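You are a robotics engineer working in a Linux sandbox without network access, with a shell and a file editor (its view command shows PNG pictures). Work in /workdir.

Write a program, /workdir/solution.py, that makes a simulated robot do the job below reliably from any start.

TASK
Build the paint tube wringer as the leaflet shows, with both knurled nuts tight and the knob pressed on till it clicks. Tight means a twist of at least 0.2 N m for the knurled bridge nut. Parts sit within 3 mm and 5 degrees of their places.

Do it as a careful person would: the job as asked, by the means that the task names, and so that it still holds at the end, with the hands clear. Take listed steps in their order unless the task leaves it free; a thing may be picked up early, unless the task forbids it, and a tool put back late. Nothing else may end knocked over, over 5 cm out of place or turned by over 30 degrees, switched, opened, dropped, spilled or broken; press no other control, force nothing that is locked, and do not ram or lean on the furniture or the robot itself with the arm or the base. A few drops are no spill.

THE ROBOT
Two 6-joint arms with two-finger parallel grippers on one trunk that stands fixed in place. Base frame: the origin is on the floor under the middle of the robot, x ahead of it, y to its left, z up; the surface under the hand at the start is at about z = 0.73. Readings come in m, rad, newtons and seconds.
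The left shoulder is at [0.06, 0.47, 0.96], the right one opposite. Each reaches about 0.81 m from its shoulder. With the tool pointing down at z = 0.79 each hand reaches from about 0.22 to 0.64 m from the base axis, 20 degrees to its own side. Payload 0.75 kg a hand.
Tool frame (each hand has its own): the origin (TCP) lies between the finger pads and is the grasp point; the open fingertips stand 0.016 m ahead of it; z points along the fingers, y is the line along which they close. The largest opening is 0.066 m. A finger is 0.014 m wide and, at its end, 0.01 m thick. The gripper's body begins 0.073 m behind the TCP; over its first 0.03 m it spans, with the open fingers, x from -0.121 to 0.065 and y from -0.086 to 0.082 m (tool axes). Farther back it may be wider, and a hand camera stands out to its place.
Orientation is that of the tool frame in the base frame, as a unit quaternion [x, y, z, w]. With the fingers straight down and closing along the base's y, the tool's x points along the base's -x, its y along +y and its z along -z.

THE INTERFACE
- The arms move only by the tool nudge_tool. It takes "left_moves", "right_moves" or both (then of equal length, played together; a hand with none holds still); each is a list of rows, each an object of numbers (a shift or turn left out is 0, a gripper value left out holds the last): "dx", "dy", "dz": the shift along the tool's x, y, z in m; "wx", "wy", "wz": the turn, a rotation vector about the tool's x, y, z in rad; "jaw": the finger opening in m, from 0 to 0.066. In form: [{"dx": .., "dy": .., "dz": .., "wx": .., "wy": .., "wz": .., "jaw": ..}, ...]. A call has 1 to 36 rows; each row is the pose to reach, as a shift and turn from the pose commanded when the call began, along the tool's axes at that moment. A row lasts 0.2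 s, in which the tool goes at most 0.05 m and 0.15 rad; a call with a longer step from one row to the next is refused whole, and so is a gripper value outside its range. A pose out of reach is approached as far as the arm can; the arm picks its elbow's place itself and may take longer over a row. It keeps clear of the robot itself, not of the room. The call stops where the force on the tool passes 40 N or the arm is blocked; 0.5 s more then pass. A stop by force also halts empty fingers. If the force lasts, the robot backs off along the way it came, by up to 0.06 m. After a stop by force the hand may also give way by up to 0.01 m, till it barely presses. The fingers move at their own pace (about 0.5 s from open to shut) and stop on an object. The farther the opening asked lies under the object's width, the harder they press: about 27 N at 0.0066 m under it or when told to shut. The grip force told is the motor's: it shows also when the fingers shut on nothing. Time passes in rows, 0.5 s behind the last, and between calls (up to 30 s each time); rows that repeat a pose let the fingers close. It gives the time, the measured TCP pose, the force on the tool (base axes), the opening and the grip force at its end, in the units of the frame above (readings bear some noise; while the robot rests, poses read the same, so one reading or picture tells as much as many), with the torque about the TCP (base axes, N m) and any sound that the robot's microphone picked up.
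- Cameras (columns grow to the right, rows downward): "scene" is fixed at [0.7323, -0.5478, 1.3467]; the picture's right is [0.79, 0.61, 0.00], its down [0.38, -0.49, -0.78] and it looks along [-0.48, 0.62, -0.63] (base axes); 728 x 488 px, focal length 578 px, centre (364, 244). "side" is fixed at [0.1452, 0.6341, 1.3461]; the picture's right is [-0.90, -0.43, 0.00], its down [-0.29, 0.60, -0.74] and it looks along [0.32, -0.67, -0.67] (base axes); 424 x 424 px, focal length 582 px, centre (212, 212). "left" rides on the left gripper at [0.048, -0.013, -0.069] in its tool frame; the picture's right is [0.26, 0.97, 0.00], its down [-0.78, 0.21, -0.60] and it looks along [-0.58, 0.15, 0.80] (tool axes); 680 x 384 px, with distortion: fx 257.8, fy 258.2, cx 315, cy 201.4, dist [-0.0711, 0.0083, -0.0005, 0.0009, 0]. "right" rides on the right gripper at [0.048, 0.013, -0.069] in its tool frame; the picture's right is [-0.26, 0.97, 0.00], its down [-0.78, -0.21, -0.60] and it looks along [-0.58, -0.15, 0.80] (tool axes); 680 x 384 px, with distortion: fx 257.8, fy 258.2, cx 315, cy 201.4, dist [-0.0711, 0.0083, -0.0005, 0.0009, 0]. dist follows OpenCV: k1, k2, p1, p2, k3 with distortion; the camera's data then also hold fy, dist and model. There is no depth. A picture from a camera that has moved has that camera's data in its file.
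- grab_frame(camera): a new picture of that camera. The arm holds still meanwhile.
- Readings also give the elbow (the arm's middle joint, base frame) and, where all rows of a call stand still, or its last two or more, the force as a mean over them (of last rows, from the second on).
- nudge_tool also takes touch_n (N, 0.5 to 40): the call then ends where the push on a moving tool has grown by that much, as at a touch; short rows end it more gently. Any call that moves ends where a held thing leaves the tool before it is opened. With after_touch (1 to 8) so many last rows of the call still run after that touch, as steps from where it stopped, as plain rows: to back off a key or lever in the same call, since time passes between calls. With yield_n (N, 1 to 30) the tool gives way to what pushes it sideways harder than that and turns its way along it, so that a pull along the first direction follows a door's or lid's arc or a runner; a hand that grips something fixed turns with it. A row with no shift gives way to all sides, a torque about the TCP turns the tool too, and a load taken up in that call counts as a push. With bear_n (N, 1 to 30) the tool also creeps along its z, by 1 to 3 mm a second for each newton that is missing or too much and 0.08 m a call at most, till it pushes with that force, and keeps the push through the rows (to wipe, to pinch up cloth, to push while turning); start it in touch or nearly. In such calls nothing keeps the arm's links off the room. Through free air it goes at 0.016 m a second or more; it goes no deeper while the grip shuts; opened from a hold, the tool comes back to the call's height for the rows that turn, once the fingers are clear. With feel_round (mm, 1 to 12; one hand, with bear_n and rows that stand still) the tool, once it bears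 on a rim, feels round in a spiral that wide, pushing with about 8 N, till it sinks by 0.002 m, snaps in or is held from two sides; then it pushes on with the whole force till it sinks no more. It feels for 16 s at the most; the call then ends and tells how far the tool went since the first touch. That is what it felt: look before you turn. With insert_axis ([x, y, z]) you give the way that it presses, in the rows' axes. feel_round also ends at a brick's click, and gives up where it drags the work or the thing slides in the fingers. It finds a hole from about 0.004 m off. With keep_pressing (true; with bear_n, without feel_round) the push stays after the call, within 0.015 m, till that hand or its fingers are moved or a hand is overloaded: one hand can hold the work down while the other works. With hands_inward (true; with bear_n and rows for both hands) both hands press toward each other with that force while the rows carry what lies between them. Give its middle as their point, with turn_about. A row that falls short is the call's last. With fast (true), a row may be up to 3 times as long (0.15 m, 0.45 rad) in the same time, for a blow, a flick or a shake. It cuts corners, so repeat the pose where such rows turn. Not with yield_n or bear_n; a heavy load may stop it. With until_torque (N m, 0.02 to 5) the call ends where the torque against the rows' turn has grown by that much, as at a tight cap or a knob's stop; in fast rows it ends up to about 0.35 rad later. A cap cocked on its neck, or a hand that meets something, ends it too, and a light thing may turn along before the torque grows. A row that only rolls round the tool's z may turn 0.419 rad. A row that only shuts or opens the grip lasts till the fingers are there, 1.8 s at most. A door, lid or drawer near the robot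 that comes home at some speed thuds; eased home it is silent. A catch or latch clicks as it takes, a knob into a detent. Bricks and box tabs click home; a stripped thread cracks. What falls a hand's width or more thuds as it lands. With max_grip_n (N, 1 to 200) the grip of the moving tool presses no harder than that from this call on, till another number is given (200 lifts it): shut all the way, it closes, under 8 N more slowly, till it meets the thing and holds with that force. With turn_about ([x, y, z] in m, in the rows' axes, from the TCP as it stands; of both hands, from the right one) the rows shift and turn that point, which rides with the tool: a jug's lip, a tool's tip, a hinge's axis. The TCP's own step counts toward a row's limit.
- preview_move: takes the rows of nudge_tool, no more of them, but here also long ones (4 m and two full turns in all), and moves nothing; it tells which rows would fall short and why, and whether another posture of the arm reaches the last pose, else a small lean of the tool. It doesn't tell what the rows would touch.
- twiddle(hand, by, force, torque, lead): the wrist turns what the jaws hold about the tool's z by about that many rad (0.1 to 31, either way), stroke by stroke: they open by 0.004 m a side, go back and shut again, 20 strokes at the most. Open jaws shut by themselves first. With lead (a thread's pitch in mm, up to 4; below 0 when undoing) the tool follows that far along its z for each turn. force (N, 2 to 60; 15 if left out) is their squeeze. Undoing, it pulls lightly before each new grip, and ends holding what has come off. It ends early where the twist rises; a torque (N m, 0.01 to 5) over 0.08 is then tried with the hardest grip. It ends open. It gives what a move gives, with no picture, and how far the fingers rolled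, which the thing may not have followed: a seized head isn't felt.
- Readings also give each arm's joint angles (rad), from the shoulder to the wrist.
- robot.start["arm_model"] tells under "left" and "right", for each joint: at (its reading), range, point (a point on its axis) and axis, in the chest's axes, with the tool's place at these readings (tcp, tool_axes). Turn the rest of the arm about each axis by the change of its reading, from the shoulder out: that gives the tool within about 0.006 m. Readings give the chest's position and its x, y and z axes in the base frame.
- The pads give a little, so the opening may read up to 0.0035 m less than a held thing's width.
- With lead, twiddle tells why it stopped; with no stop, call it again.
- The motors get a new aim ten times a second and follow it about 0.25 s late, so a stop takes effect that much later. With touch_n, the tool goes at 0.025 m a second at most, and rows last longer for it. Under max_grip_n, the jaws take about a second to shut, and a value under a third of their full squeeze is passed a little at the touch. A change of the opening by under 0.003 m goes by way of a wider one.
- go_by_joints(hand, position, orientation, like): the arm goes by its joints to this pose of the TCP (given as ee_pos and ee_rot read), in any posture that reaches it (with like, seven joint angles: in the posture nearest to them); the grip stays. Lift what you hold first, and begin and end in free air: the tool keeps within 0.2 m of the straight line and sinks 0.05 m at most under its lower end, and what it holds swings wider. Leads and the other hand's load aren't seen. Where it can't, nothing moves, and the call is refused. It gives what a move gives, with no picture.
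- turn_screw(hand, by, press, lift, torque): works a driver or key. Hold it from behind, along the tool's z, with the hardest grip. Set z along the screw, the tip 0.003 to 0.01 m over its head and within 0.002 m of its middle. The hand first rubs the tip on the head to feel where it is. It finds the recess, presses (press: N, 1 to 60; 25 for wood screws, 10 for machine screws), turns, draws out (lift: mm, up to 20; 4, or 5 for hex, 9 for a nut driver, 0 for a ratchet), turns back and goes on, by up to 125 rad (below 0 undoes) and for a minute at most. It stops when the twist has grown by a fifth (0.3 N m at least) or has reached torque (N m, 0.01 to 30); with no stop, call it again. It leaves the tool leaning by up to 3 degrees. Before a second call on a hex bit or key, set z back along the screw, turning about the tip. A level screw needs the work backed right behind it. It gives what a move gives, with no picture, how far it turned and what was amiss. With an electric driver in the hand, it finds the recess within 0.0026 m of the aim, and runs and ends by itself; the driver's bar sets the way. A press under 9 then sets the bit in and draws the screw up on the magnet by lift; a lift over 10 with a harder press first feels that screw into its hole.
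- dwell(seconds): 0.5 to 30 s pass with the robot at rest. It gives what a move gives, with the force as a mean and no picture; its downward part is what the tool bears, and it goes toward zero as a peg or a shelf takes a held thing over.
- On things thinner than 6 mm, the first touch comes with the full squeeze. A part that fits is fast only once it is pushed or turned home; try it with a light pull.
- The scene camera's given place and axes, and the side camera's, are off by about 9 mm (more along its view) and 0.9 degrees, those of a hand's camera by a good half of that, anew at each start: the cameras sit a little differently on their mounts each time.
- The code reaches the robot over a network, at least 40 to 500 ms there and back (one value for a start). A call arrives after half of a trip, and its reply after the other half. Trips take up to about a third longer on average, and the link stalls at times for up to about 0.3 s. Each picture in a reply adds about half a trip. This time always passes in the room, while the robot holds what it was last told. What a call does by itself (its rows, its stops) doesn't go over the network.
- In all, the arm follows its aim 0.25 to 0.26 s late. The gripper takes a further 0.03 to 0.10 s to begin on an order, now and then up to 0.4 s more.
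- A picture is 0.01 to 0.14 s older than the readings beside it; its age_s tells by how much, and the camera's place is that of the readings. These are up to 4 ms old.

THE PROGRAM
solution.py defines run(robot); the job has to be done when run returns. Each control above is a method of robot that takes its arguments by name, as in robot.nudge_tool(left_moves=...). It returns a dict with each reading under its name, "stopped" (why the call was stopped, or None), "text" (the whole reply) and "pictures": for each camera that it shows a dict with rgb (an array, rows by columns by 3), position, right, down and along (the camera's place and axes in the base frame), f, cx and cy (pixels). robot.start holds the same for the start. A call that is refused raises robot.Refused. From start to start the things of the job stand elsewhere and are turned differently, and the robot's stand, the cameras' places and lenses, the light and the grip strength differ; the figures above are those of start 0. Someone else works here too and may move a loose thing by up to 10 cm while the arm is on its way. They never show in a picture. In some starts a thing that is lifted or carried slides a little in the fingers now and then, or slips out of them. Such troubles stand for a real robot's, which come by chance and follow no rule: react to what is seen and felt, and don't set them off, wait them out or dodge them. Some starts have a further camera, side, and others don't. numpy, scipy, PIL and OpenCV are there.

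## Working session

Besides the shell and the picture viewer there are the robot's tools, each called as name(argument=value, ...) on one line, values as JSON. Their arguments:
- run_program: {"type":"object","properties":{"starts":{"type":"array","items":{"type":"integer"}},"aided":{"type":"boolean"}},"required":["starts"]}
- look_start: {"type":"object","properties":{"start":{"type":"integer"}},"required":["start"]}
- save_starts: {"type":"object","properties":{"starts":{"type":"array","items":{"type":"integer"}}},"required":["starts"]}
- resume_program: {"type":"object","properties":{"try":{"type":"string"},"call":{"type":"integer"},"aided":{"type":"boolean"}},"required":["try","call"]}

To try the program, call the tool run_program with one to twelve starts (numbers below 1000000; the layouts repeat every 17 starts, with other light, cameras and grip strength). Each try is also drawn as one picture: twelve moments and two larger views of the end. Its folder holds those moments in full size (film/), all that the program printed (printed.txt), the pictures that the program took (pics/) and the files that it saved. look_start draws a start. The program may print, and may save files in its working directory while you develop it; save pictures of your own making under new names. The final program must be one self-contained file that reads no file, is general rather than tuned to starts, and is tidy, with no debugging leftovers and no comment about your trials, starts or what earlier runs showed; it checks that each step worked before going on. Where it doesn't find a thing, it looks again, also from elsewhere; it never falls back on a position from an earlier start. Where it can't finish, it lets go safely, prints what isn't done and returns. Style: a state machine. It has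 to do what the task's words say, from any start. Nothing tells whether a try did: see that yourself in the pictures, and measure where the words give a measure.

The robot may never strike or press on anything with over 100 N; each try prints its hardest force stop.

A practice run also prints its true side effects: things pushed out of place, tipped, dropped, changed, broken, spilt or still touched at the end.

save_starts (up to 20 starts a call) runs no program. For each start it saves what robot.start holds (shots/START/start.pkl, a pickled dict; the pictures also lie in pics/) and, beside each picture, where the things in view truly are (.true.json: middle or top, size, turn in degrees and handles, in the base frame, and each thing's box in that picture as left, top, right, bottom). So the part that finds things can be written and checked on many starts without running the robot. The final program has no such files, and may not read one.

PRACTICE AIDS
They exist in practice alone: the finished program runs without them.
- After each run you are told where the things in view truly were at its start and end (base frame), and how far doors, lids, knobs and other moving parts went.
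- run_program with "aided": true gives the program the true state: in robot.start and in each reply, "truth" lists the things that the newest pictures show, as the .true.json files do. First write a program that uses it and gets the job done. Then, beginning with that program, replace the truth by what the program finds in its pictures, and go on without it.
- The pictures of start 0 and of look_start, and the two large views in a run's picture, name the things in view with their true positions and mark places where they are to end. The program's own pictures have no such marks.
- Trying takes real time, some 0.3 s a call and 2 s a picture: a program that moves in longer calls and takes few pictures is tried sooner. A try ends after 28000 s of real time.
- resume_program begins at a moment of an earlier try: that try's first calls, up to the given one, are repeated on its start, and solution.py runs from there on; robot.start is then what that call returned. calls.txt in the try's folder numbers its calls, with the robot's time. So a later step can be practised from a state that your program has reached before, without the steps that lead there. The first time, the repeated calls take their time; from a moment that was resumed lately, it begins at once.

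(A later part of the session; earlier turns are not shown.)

View /workdir/v/scene0.png

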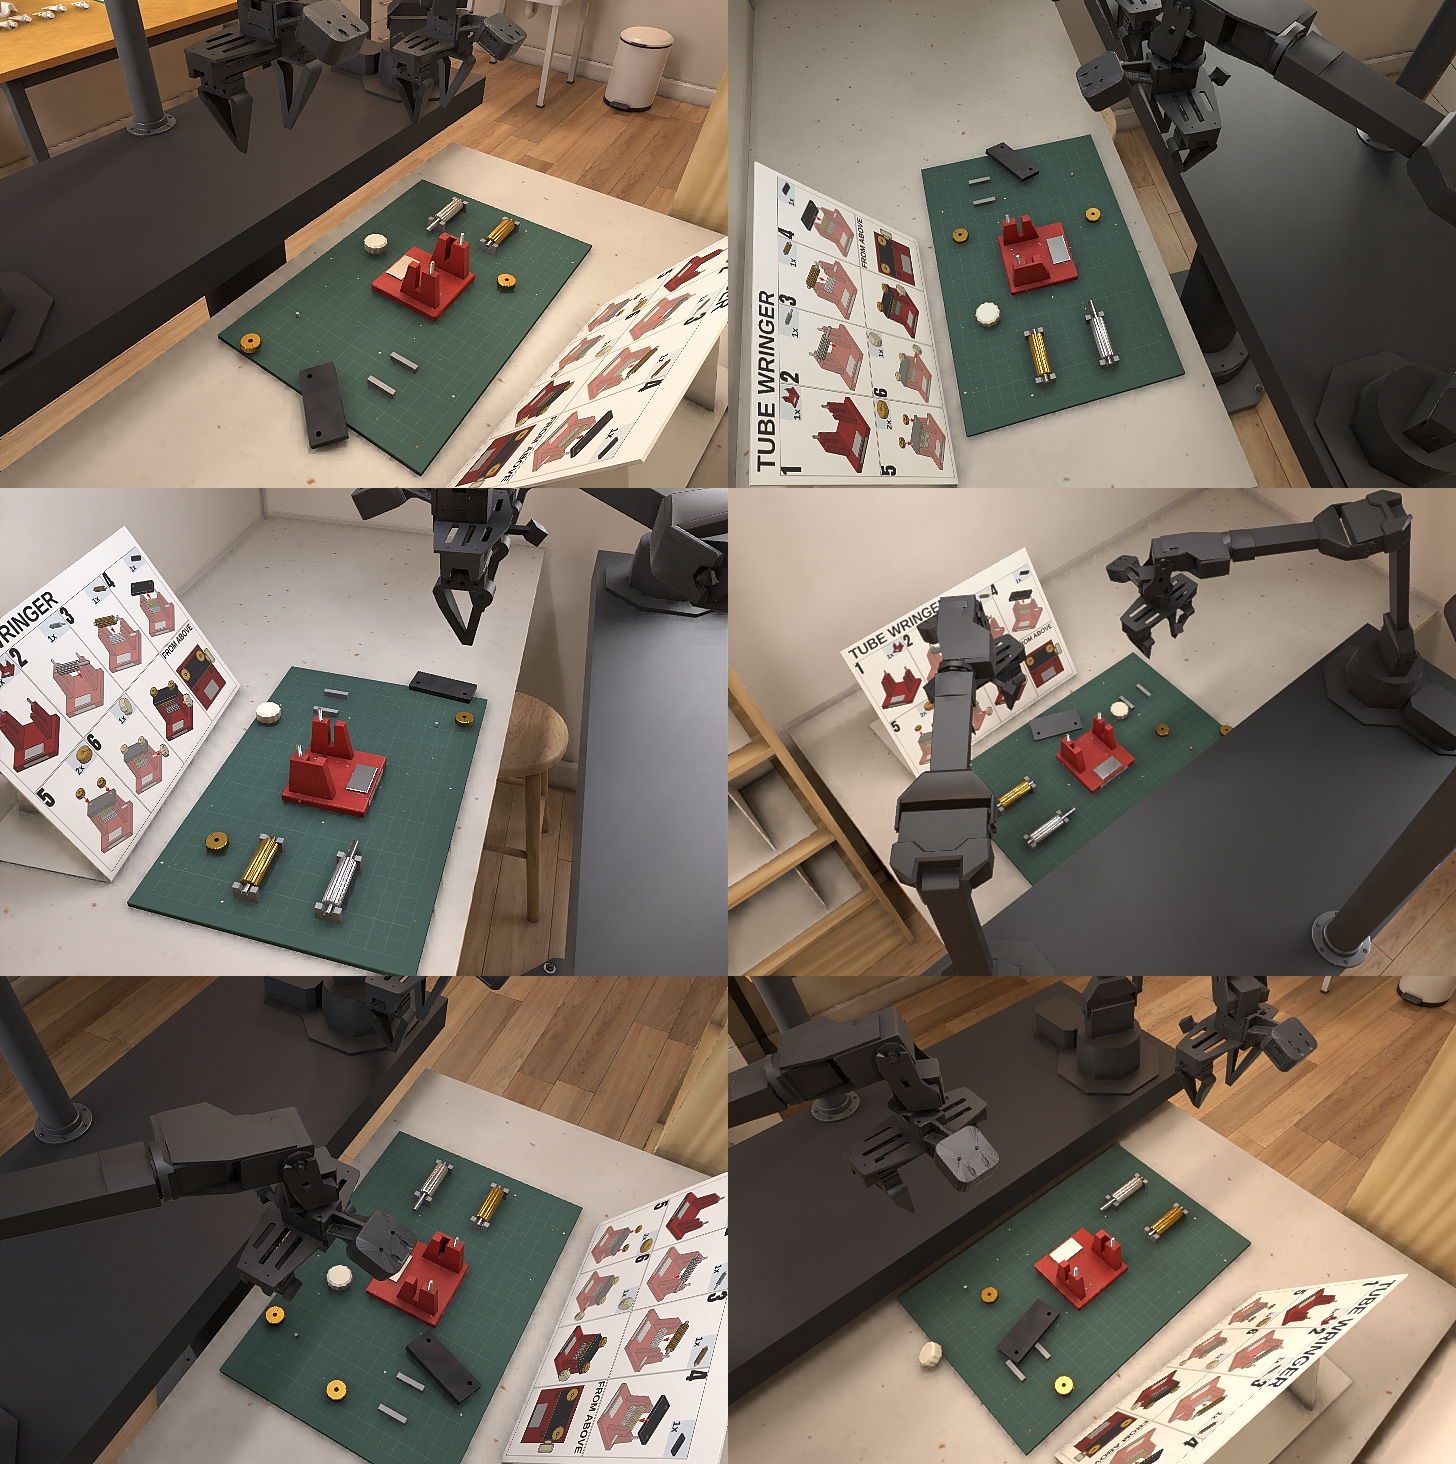

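View /workdir/v/scene1.png

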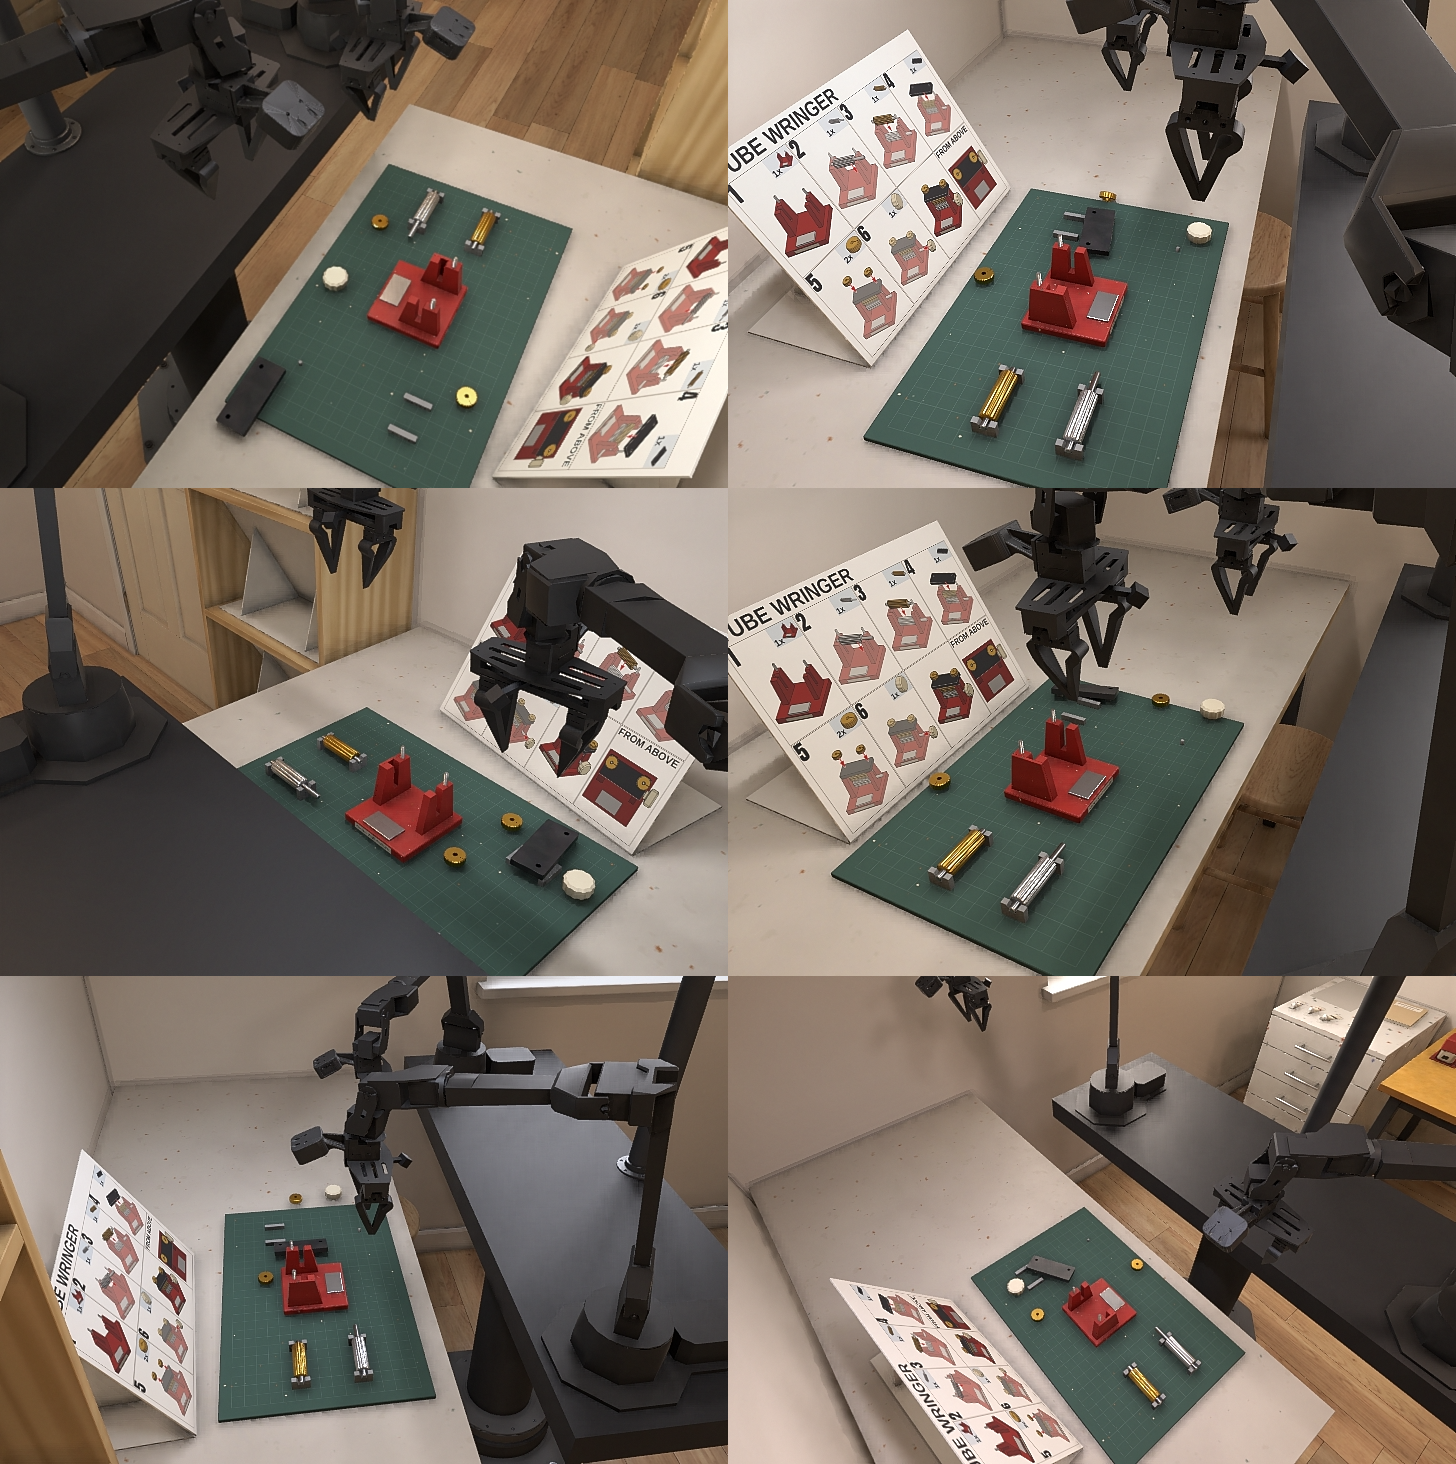

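View /workdir/v/scene2.png

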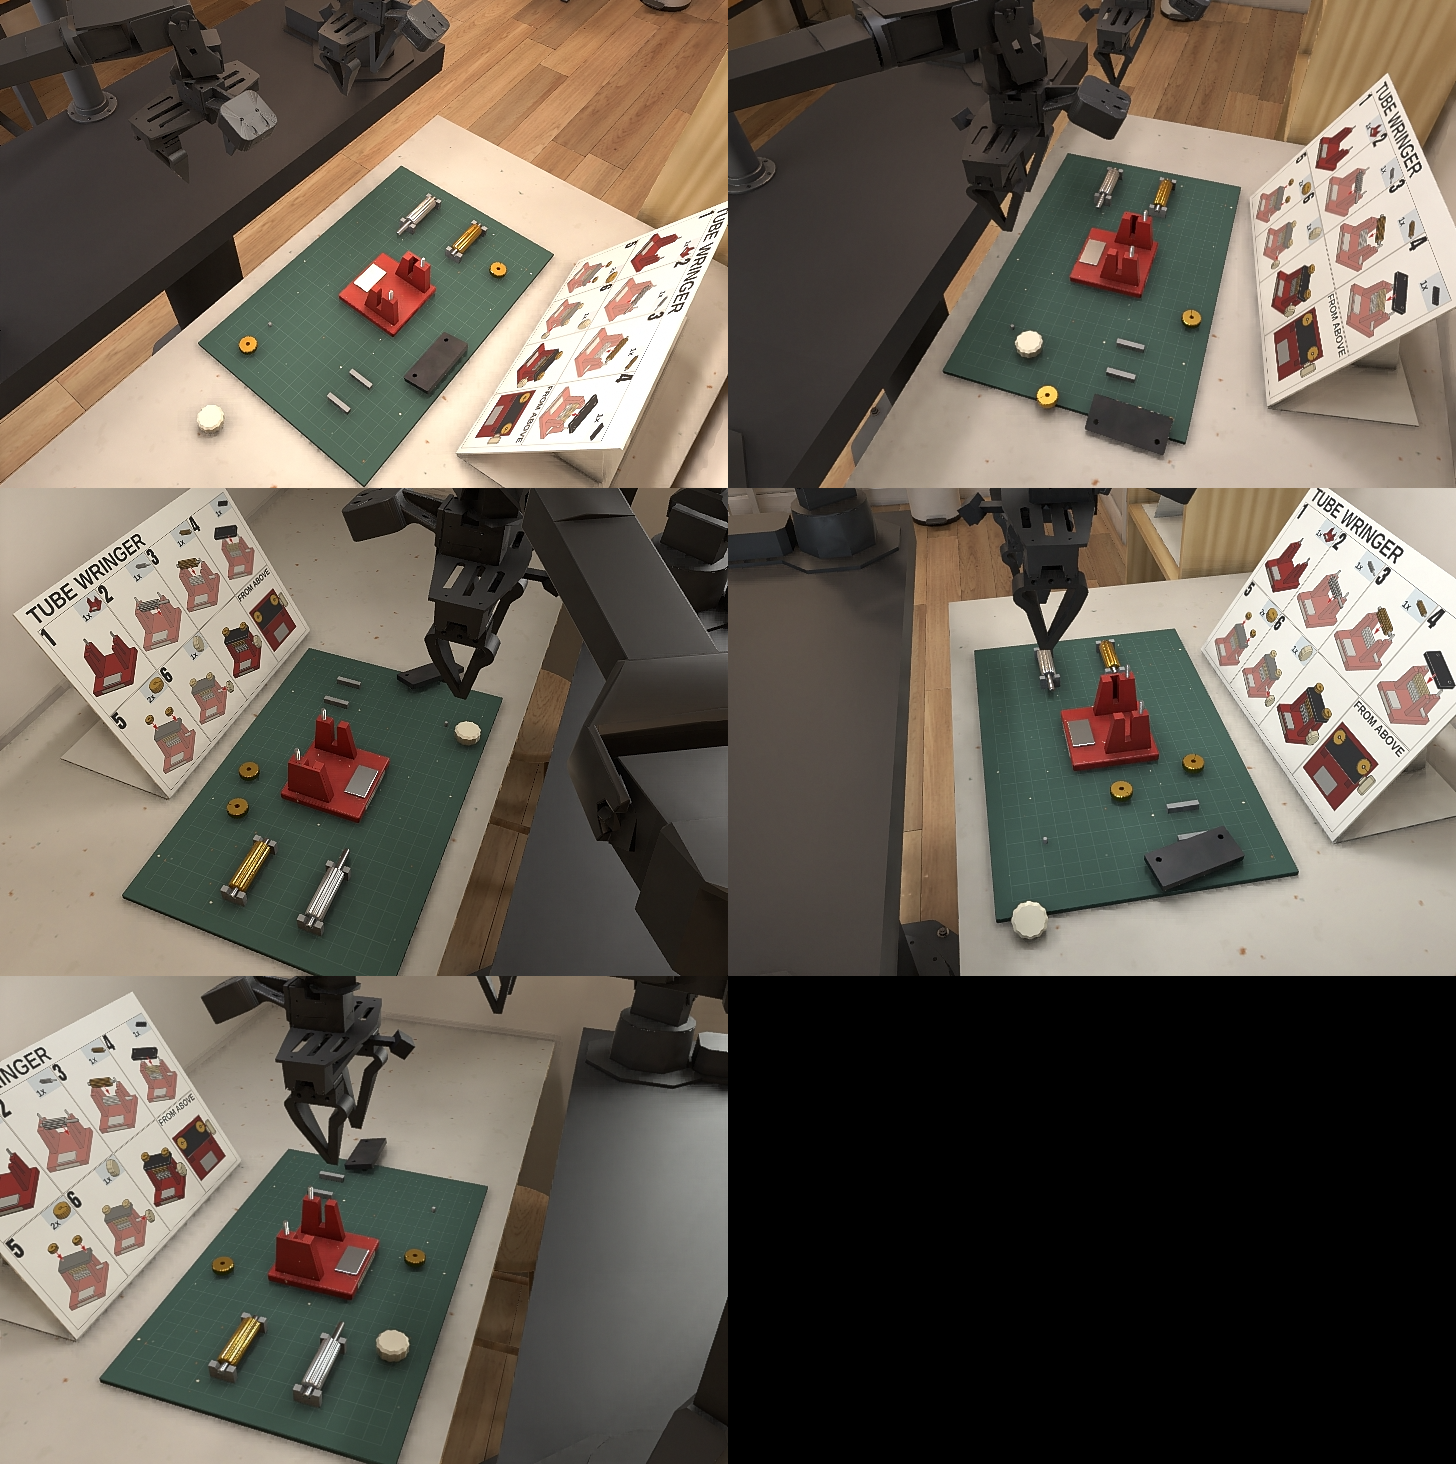

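```bash
cd /workdir; python3 -c "
import cv2,numpy as np
im=cv2.imread('shots/1/pics/000_scene.png')[150:488,0:240]
im=cv2.rotate(im,cv2.ROTATE_90_CLOCKWISE)
cv2.imwrite('v/a.png',cv2.resize(im,None,fx=4.5,fy=4.5,interpolation=cv2.INTER_CUBIC))
ims=[]
for s,(x,y) in [(7,(345,280)),(9,(335,280)),(15,(380,235)),(8,(403,310))]:
    im=cv2.imread(f'shots/{s}/pics/000_scene.png')[y-70:y+70,x-80:x+80]
    ims.append(cv2.resize(im,None,fx=4.5,fy=4.5,interpolation=cv2.INTER_CUBIC))
cv2.imwrite('v/b.png',np.vstack([np.hstack(ims[:2]),np.hstack(ims[2:])]))
"
```

```text
(no output)
```

View /workdir/v/a.png

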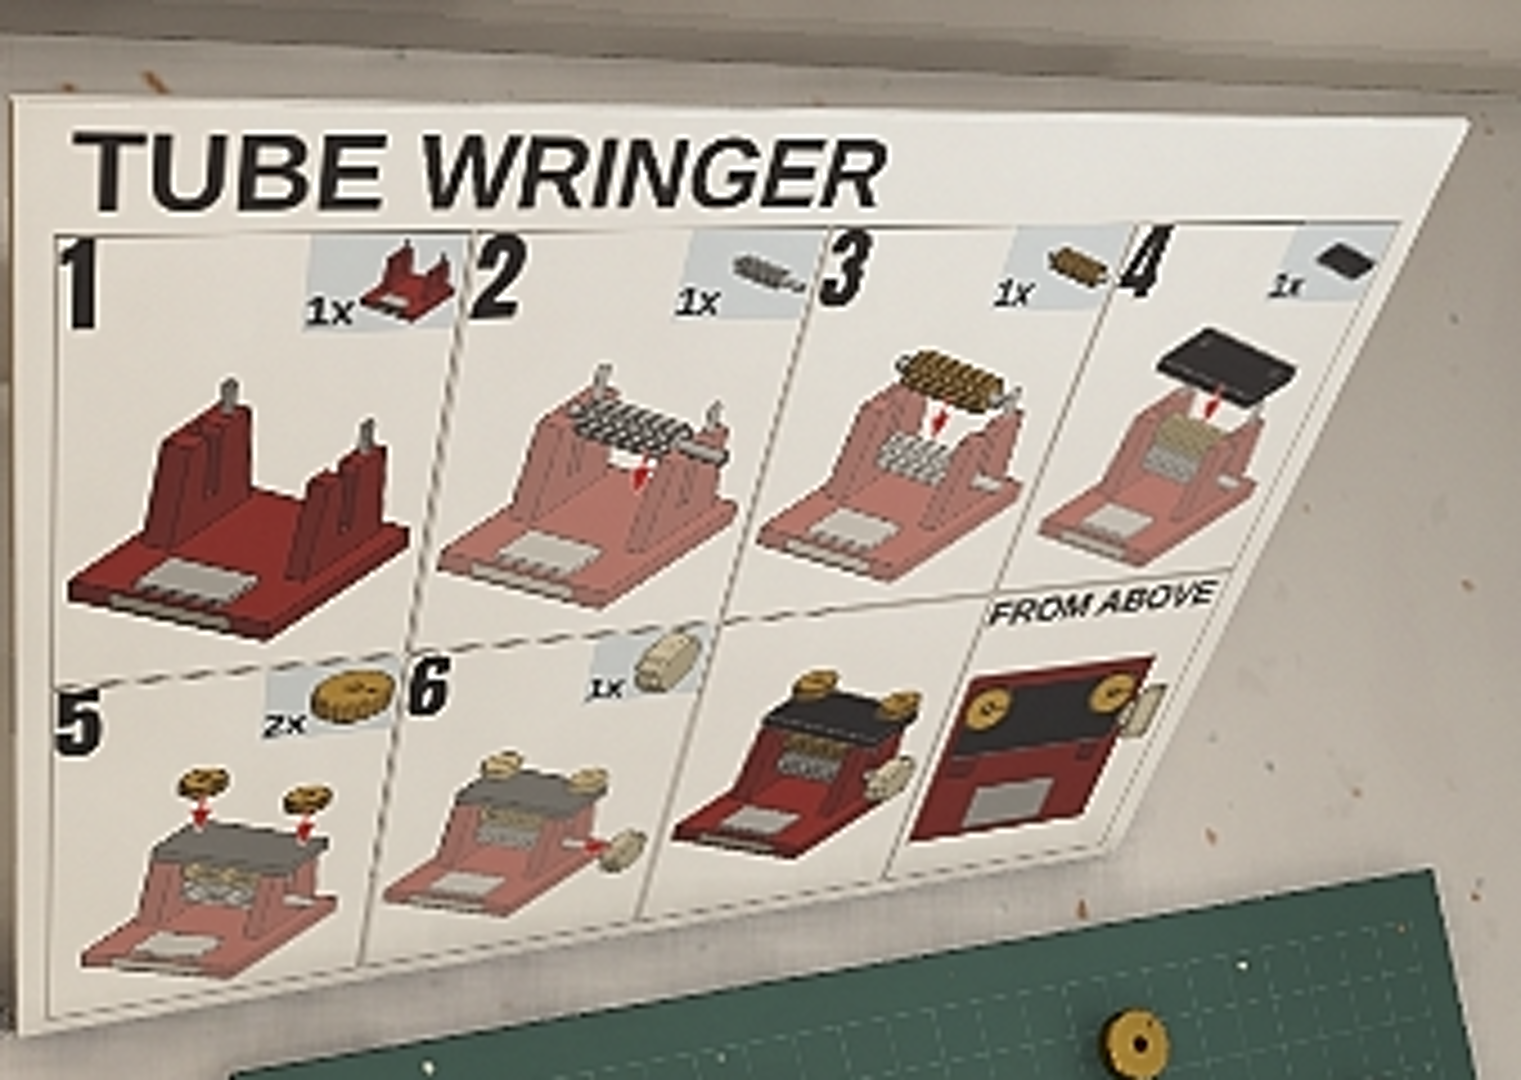

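View /workdir/v/b.png

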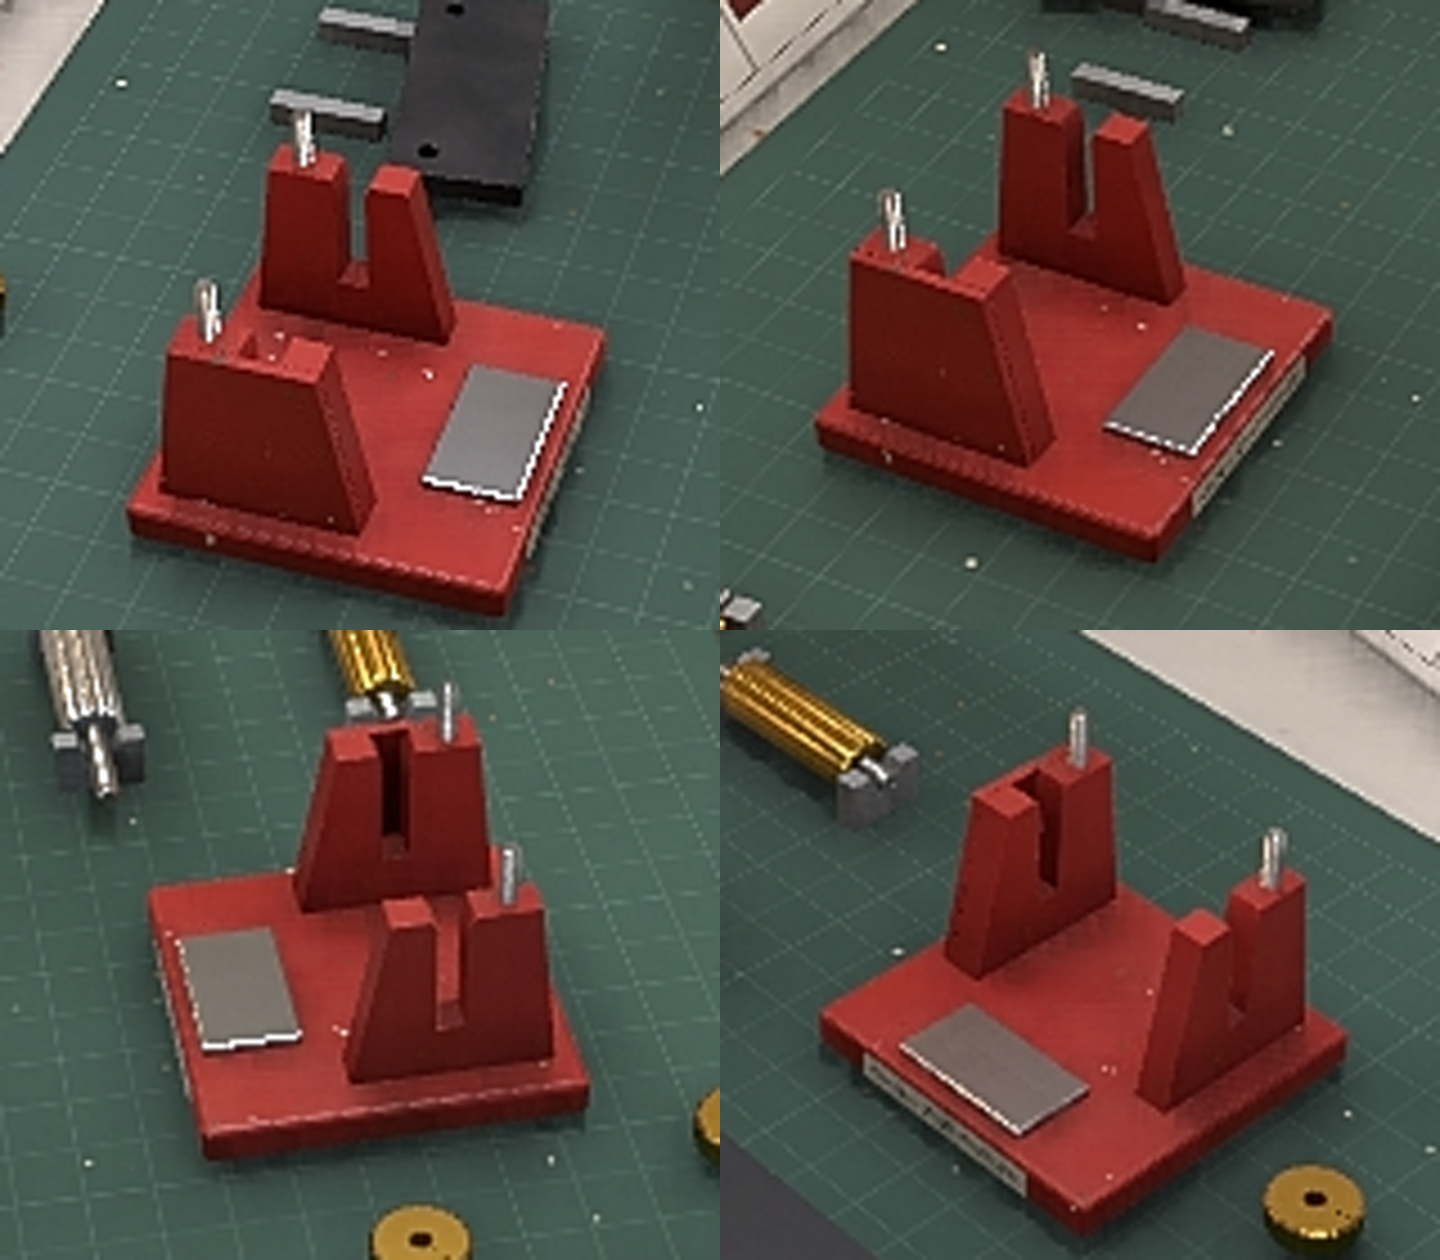

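```bash
cd /workdir; cat > solution.py <<'EOF'
import numpy as np, time, os, sys
from scipy.spatial.transform import Rotation as Rot
def run(robot):
    print(os.getcwd(), os.listdir('.'), [m for m in dir(robot) if not m.startswith('_')])
    print(robot.start.get('truth'))
    def show(r):
        print(r['text']); print({k:v for k,v in r.items() if k not in('text','pictures')}); print(list(r.get('pictures',{})), 'wall',time.time()-t0); print()
    t0=time.time()
    show(robot.nudge_tool(right_moves=[dict(dz=0.02*i) for i in range(1,6)]))
    show(robot.nudge_tool(right_moves=[dict(dx=0.001)]*3))
    show(robot.nudge_tool(right_moves=[dict(dx=0.001)]*3))
    show(robot.dwell(seconds=1.0))
    show(robot.grab_frame(camera='right'))
    show(robot.preview_move(right_moves=[dict(wz=1.57)]))
    show(robot.preview_move(right_moves=[dict(dx=-0.6)]))
    show(robot.go_by_joints(hand='right',position=[0.35,-0.2,0.95],orientation=[0,1,0,0]))
    show(robot.nudge_tool(right_moves=[dict(jaw=0.02)]))
    show(robot.nudge_tool(right_moves=[dict(jaw=0.0)]))
    show(robot.grab_frame(camera='right'))
    show(robot.nudge_tool(right_moves=[dict(dz=0.01*i) for i in range(1,26)],touch_n=6))
    show(robot.nudge_tool(right_moves=[dict(dz=0.0)]*3))
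    show(robot.nudge_tool(right_moves=[dict(dz=-0.03)]*3))
EOF
```

```text
(no output)
```

run_program(starts=[4], aided=true)

```text
start 4: the program ran to its end; ended at 21 s after 14 calls; force stops 0; side effects: none; picture: runs/002_start4/film.png
truly, at the start (base frame, m): steel drive roller middle [0.33, 0.243, 0.753], turned 0.0 degrees; brass roller middle [0.43, 0.255, 0.753], turned 0.0 degrees; black bridge middle [0.485, -0.026, 0.745], turned -20.0 degrees; knurled bridge nut middle [0.378, -0.126, 0.745], turned 38.0 degrees; knurled bridge nut middle [0.244, -0.077, 0.745], turned 97.0 degrees; cream knob middle [0.292, 0.021, 0.749], turned 163.0 degrees; wringer frame middle [0.393, 0.08, 0.784], turned -90.0 degrees; wringer work mat middle [0.39, 0.08, 0.743], turned -90.0 degrees; wringer leaflet middle [0.693, 0.116, 0.863], turned -89.0 degrees
truly, at the end (base frame, m): steel drive roller middle [0.33, 0.243, 0.753], turned 0.0 degrees; brass roller middle [0.43, 0.255, 0.753], turned 0.0 degrees; black bridge middle [0.485, -0.026, 0.745], turned -20.0 degrees; knurled bridge nut middle [0.378, -0.126, 0.745], turned 38.0 degrees; knurled bridge nut middle [0.244, -0.077, 0.745], turned 97.0 degrees; cream knob middle [0.292, 0.021, 0.749], turned 163.0 degrees; wringer work mat middle [0.39, 0.08, 0.743], turned -90.0 degrees; wringer frame middle [0.393, 0.08, 0.784], turned -90.0 degrees
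ight_gripper_width: 0.0
right_gripper_force: 18.6
right_joint angles: [0.752, 0.497, 0.0, 1.913, -0.005, 0.757, 0.749]
right_elbow: [0.2011, -0.3378, 1.1947]
right joints allow a turn about the tool's z of: [2.269, -3.665]
chest position: [0.0001, -0.0001, 0.9601]
chest axes: [[1.0, 0.0, 0.0], [0.0, 1.0, 0.0], [0.0, 0.0, 1.0]]
{'stopped': None, 'clock': 21.2, 'left_ee_pos': [0.2968, 0.1934, 1.0918], 'left_ee_rot': [0.001, 1.0, 0.008, -0.008], 'left_contact_force': [-0.1, 0.5, -0.1], 'left_mean force': [-0.2, 0.35, -0.15], 'left_ft_torque': [-0.02, -0.05, 0.02], 'left_gripper_width': 0.066, 'left_gripper_force': 0.1, 'left_joint angles': [0.862, 0.037, 0.0, 1.421, 0.003, 1.707, 0.859], 'left_elbow': [0.1035, 0.4174, 1.2573], 'right_ee_pos': [0.3457, -0.204, 0.7724], 'right_ee_rot': [-0.003, 1.0, -0.01, -0.008], 'right_contact_force': [1.9, 2.2, -1.4], 'right_mean force': [1.88, 1.51, -1.5], 'right_ft_torque': [0.05, -0.02, -0.03], 'right_gripper_width': 0.0, 'right_gripper_force': 18.6, 'right_joint angles': [0.752, 0.497, 0.0, 1.913, -0.005, 0.757, 0.749], 'right_elbow': [0.2011, -0.3378, 1.1947], "right joints allow a turn about the tool's z of": [2.269, -3.665], 'chest position': [0.0001, -0.0001, 0.9601], 'chest axes': [[1.0, 0.0, 0.0], [0.0, 1.0, 0.0], [0.0, 0.0, 1.0]], 'truth': [{'name': 'steel drive roller', 'centre': [0.33, 0.243, 0.753], 'size': [0.022, 0.022, 0.112], 'yaw': 0.0, 'tilt': 90, 'foot_top_z': [0.74, 0.766]}, {'name': 'brass roller', 'centre': [0.43, 0.255, 0.753], 'size': [0.022, 0.022, 0.089], 'yaw': 0.0, 'tilt': 90, 'foot_top_z': [0.74, 0.766]}, {'name': 'black bridge', 'centre': [0.485, -0.026, 0.745], 'size': [0.104, 0.046, 0.017], 'yaw': -20.0, 'tilt': 16, 'foot_top_z': [0.73, 0.76]}, {'name': 'knurled bridge nut', 'centre': [0.378, -0.126, 0.745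], 'size': [0.027, 0.027, 0.014], 'yaw': 38.0, 'tilt': 0, 'foot_top_z': [0.738, 0.752]}, {'name': 'knurled bridge nut', 'centre': [0.244, -0.077, 0.745], 'size': [0.027, 0.027, 0.014], 'yaw': 97.0, 'tilt': 0, 'foot_top_z': [0.738, 0.752]}, {'name': 'cream knob', 'centre': [0.292, 0.021, 0.749], 'size': [0.04, 0.04, 0.023], 'yaw': 163.0, 'tilt': 0, 'foot_top_z': [0.738, 0.761]}, {'name': 'wringer work mat', 'centre': [0.39, 0.08, 0.743], 'size': [0.52, 0.34, 0.027], 'yaw': -90.0, 'tilt': 0, 'foot_top_z': [0.73, 0.757]}, {'name': 'wringer frame', 'centre': [0.393, 0.08, 0.784], 'size': [0.116, 0.115, 0.093], 'yaw': -90.0, 'tilt': 0, 'foot_top_z': [0.738, 0.831]}]}
[] wall 9.035011291503906
```

```bash
cd /workdir; ls -R runs/002_start4 | head -50; cat runs/002_start4/calls.txt | cut -c1-250; grep -v "^{'stopped\|^left_\|^chest\|^\[{'name" runs/002_start4/printed.txt | cut -c1-600
```

```text
runs/002_start4:
calls.txt
film
film.png
pics
printed.txt
solution.py

runs/002_start4/film:
00_0s.png
01_0s.png
02_6s.png
03_6s.png
04_6s.png
05_6s.png
06_19s.png
07_19s.png
08_19s.png
09_19s.png
10_21s.png
11_21s.png

runs/002_start4/pics:
000_left.json
000_left.png
000_right.json
000_right.png
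000_scene.json
000_scene.png
000_side.json
000_side.png
006_right.json
006_right.png
012_right.json
012_right.png
1 1.7 s nudge_tool
2 3.0 s nudge_tool
3 4.2 s nudge_tool
4 5.9 s dwell
5 6.0 s grab_frame
6 6.2 s preview_move
7 6.3 s preview_move
8 7.5 s go_by_joints
9 8.6 s nudge_tool
10 9.4 s nudge_tool
11 9.5 s grab_frame
12 18.7 s nudge_tool
13 20.0 s nudge_tool
14 21.2 s nudge_tool
/workdir/runs/002_start4 ['.link', 'solution.py', 'printed.txt', 'pics'] ['Refused', 'start']
clock: 1.7
right_ee_pos: [0.3379, -0.1004, 0.8943]
right_ee_rot: [-0.002, 1.0, -0.003, -0.002]
right_contact_force: [0.3, 0.9, 1.0]
right_ft_torque: [0.01, 0.02, 0.01]
right_gripper_width: 0.066
right_gripper_force: 0.1
right_joint angles: [0.927, 0.452, 0.0, 1.494, 0.0, 1.203, 0.922]
right_elbow: [0.1722, -0.3221, 1.202]
right joints allow a turn about the tool's z of: [2.094, -3.84]
[] wall 0.6212515830993652

clock: 3.0
right_ee_pos: [0.3379, -0.1006, 0.8936]
right_ee_rot: [-0.002, 1.0, -0.003, -0.002]
right_contact_force: [1.5, 1.1, 2.1]
right_mean force: [0.32, 0.58, 1.07]
right_ft_torque: [0.0, 0.02, -0.01]
right_gripper_width: 0.066
right_gripper_force: 0.0
right_joint angles: [0.927, 0.452, 0.0, 1.496, 0.0, 1.201, 0.922]
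right_elbow: [0.1722, -0.3221, 1.202]
right joints allow a turn about the tool's z of: [2.094, -3.84]
[] wall 1.0485844612121582

clock: 4.2
right_ee_pos: [0.3378, -0.1007, 0.8933]
right_ee_rot: [-0.002, 1.0, -0.004, -0.002]
right_contact_force: [0.3, -0.1, 1.8]
right_mean force: [0.46, 0.39, 1.1]
right_ft_torque: [-0.05, 0.03, 0.01]
right_gripper_width: 0.066
right_gripper_force: 0.0
right_joint angles: [0.927, 0.454, 0.0, 1.496, 0.0, 1.201, 0.922]
right_elbow: [0.1722, -0.3221, 1.202]
right joints allow a turn about the tool's z of: [2.094, -3.84]
[] wall 1.4747474193572998

clock: 5.9
right_ee_pos: [0.3374, -0.1011, 0.8927]
right_ee_rot: [-0.002, 1.0, -0.004, -0.003]
right_contact_force: [-0.3, 0.5, 1.1]
right_mean force: [0.31, 0.16, 1.16]
right_ft_torque: [-0.02, 0.0, 0.05]
right_gripper_width: 0.066
right_gripper_force: 0.0
right_joint angles: [0.927, 0.454, 0.0, 1.497, 0.0, 1.201, 0.922]
right_elbow: [0.1722, -0.3221, 1.202]
[] wall 1.985206127166748

taken
['right'] wall 2.766296148300171

every row is in reach
[] wall 2.973161458969116

right hand would fall short: row 1 (row 1: the arm is stretched; short by 0.417 m and 0.0 rad; no clear posture reaches the last pose from here)
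[] wall 3.2278172969818115

clock: 7.5
right_ee_pos: [0.3495, -0.1989, 0.9393]
right_ee_rot: [-0.001, 1.0, -0.009, -0.009]
right_contact_force: [1.7, 2.3, 0.2]
right_ft_torque: [0.03, -0.02, -0.03]
right_gripper_width: 0.066
right_gripper_force: 0.0
right_joint angles: [0.752, 0.206, 0.0, 1.714, 0.0, 1.248, 0.75]
right_elbow: [0.1458, -0.3891, 1.2407]
[] wall 3.6735923290252686

clock: 8.6
right_ee_pos: [0.3488, -0.1993, 0.9399]
right_ee_rot: [-0.002, 1.0, -0.008, -0.01]
right_contact_force: [2.3, 2.5, 0.3]
right_mean force: [2.35, 2.79, -0.02]
right_ft_torque: [-0.05, -0.02, -0.05]
right_gripper_width: 0.0195
right_gripper_force: 0.0
right_joint angles: [0.752, 0.202, 0.0, 1.716, 0.002, 1.248, 0.749]
right_elbow: [0.1458, -0.3887, 1.2407]
right joints allow a turn about the tool's z of: [2.269, -3.665]
[] wall 4.025463581085205

clock: 9.4
right_ee_pos: [0.3488, -0.2002, 0.9396]
right_ee_rot: [-0.002, 1.0, -0.01, -0.009]
right_contact_force: [2.8, 2.3, -0.5]
right_mean force: [2.51, 2.51, 0.0]
right_ft_torque: [0.0, 0.05, 0.0]
right_gripper_width: 0.0
right_gripper_force: 17.8
right_joint angles: [0.752, 0.202, 0.0, 1.717, -0.002, 1.248, 0.749]
right_elbow: [0.1458, -0.3887, 1.2407]
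right joints allow a turn about the tool's z of: [2.269, -3.665]
[] wall 4.3156578540802

taken
['right'] wall 4.9406116008758545

clock: 18.7
right_ee_pos: [0.3476, -0.2022, 0.746]
right_ee_rot: [-0.003, 1.0, -0.006, -0.004]
right_contact_force: [0.6, 0.3, 0.7]
right_ft_torque: [0.06, -0.06, 0.04]
right_gripper_width: 0.0
right_gripper_force: 18.8
right_joint angles: [0.75, 0.564, 0.0, 1.911, -0.005, 0.682, 0.749]
right_elbow: [0.2154, -0.3256, 1.1823]
right joints allow a turn about the tool's z of: [2.269, -3.665]
stopped in row 22 (right hand): the force on the tool changed by as much as was asked; the commanded pose now lies on the row's line, as far along as the tool got
[] wall 7.971760272979736

clock: 20.0
right_ee_pos: [0.3473, -0.2026, 0.746]
right_ee_rot: [-0.003, 1.0, -0.007, -0.005]
right_contact_force: [1.1, 2.2, -0.2]
right_mean force: [1.14, 0.98, -0.05]
right_ft_torque: [-0.02, 0.05, -0.01]
right_gripper_width: 0.0
right_gripper_force: 17.6
right_joint angles: [0.75, 0.564, 0.0, 1.911, -0.005, 0.684, 0.749]
right_elbow: [0.2154, -0.3256, 1.1823]
right joints allow a turn about the tool's z of: [2.269, -3.665]
[] wall 8.598124027252197

clock: 21.2
right_ee_pos: [0.3457, -0.204, 0.7724]
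right_ee_rot: [-0.003, 1.0, -0.01, -0.008]
right_contact_force: [1.9, 2.2, -1.4]
right_mean force: [1.88, 1.51, -1.5]
right_ft_torque: [0.05, -0.02, -0.03]
right_gripper_width: 0.0
right_gripper_force: 18.6
right_joint angles: [0.752, 0.497, 0.0, 1.913, -0.005, 0.757, 0.749]
right_elbow: [0.2011, -0.3378, 1.1947]
right joints allow a turn about the tool's z of: [2.269, -3.665]
[] wall 9.035011291503906
```

```bash
cd /workdir; grep -A1 "^taken" runs/002_start4/printed.txt | cut -c1-900; cat runs/002_start4/pics/012_right.json; python3 -c "
import cv2,numpy as np
cv2.imwrite('v/a.png',np.vstack([cv2.resize(cv2.imread('runs/002_start4/pics/%s_right.png'%n),None,fx=1.6,fy=1.6,interpolation=cv2.INTER_CUBIC) for n in ('006','012')]))"
```

```text
taken
{'stopped': None, 'taken': '', 'truth': [{'name': 'steel drive roller', 'centre': [0.33, 0.243, 0.753], 'size': [0.022, 0.022, 0.112], 'yaw': 0.0, 'tilt': 90, 'foot_top_z': [0.74, 0.766]}, {'name': 'brass roller', 'centre': [0.43, 0.255, 0.753], 'size': [0.022, 0.022, 0.089], 'yaw': 0.0, 'tilt': 90, 'foot_top_z': [0.74, 0.766]}, {'name': 'black bridge', 'centre': [0.485, -0.026, 0.745], 'size': [0.104, 0.046, 0.017], 'yaw': -20.0, 'tilt': 16, 'foot_top_z': [0.73, 0.76]}, {'name': 'knurled bridge nut', 'centre': [0.378, -0.126, 0.745], 'size': [0.027, 0.027, 0.014], 'yaw': 38.0, 'tilt': 0, 'foot_top_z': [0.738, 0.752]}, {'name': 'knurled bridge nut', 'centre': [0.244, -0.077, 0.745], 'size': [0.027, 0.027, 0.014], 'yaw': 97.0, 'tilt': 0, 'foot_top_z': [0.738, 0.752]}, {'name': 'cream knob', 'centre': [0.292, 0.021, 0.749], 'size': [0.04, 0.04, 0.023], 'yaw': 163.0, 'tilt': 0, 'foot_top_z'
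--
taken
{'stopped': None, 'taken': '', 'truth': [{'name': 'steel drive roller', 'centre': [0.33, 0.243, 0.753], 'size': [0.022, 0.022, 0.112], 'yaw': 0.0, 'tilt': 90, 'foot_top_z': [0.74, 0.766]}, {'name': 'brass roller', 'centre': [0.43, 0.255, 0.753], 'size': [0.022, 0.022, 0.089], 'yaw': 0.0, 'tilt': 90, 'foot_top_z': [0.74, 0.766]}, {'name': 'black bridge', 'centre': [0.485, -0.026, 0.745], 'size': [0.104, 0.046, 0.017], 'yaw': -20.0, 'tilt': 16, 'foot_top_z': [0.73, 0.76]}, {'name': 'knurled bridge nut', 'centre': [0.378, -0.126, 0.745], 'size': [0.027, 0.027, 0.014], 'yaw': 38.0, 'tilt': 0, 'foot_top_z': [0.738, 0.752]}, {'name': 'knurled bridge nut', 'centre': [0.244, -0.077, 0.745], 'size': [0.027, 0.027, 0.014], 'yaw': 97.0, 'tilt': 0, 'foot_top_z': [0.738, 0.752]}, {'name': 'cream knob', 'centre': [0.292, 0.021, 0.749], 'size': [0.04, 0.04, 0.023], 'yaw': 163.0, 'tilt': 0, 'foot_top_z'
{"position": [0.3026, -0.187, 1.01], "right": [0.2526, 0.9673, -0.0231], "down": [0.7858, -0.1913, 0.5882], "along": [0.5645, -0.1667, -0.8084], "f": 257.8, "cx": 315.0, "cy": 201.4, "fy": 258.2, "dist": [-0.0711, 0.0083, -0.0005, 0.0009, 0], "model": "radial", "age_s": 0.03}
```

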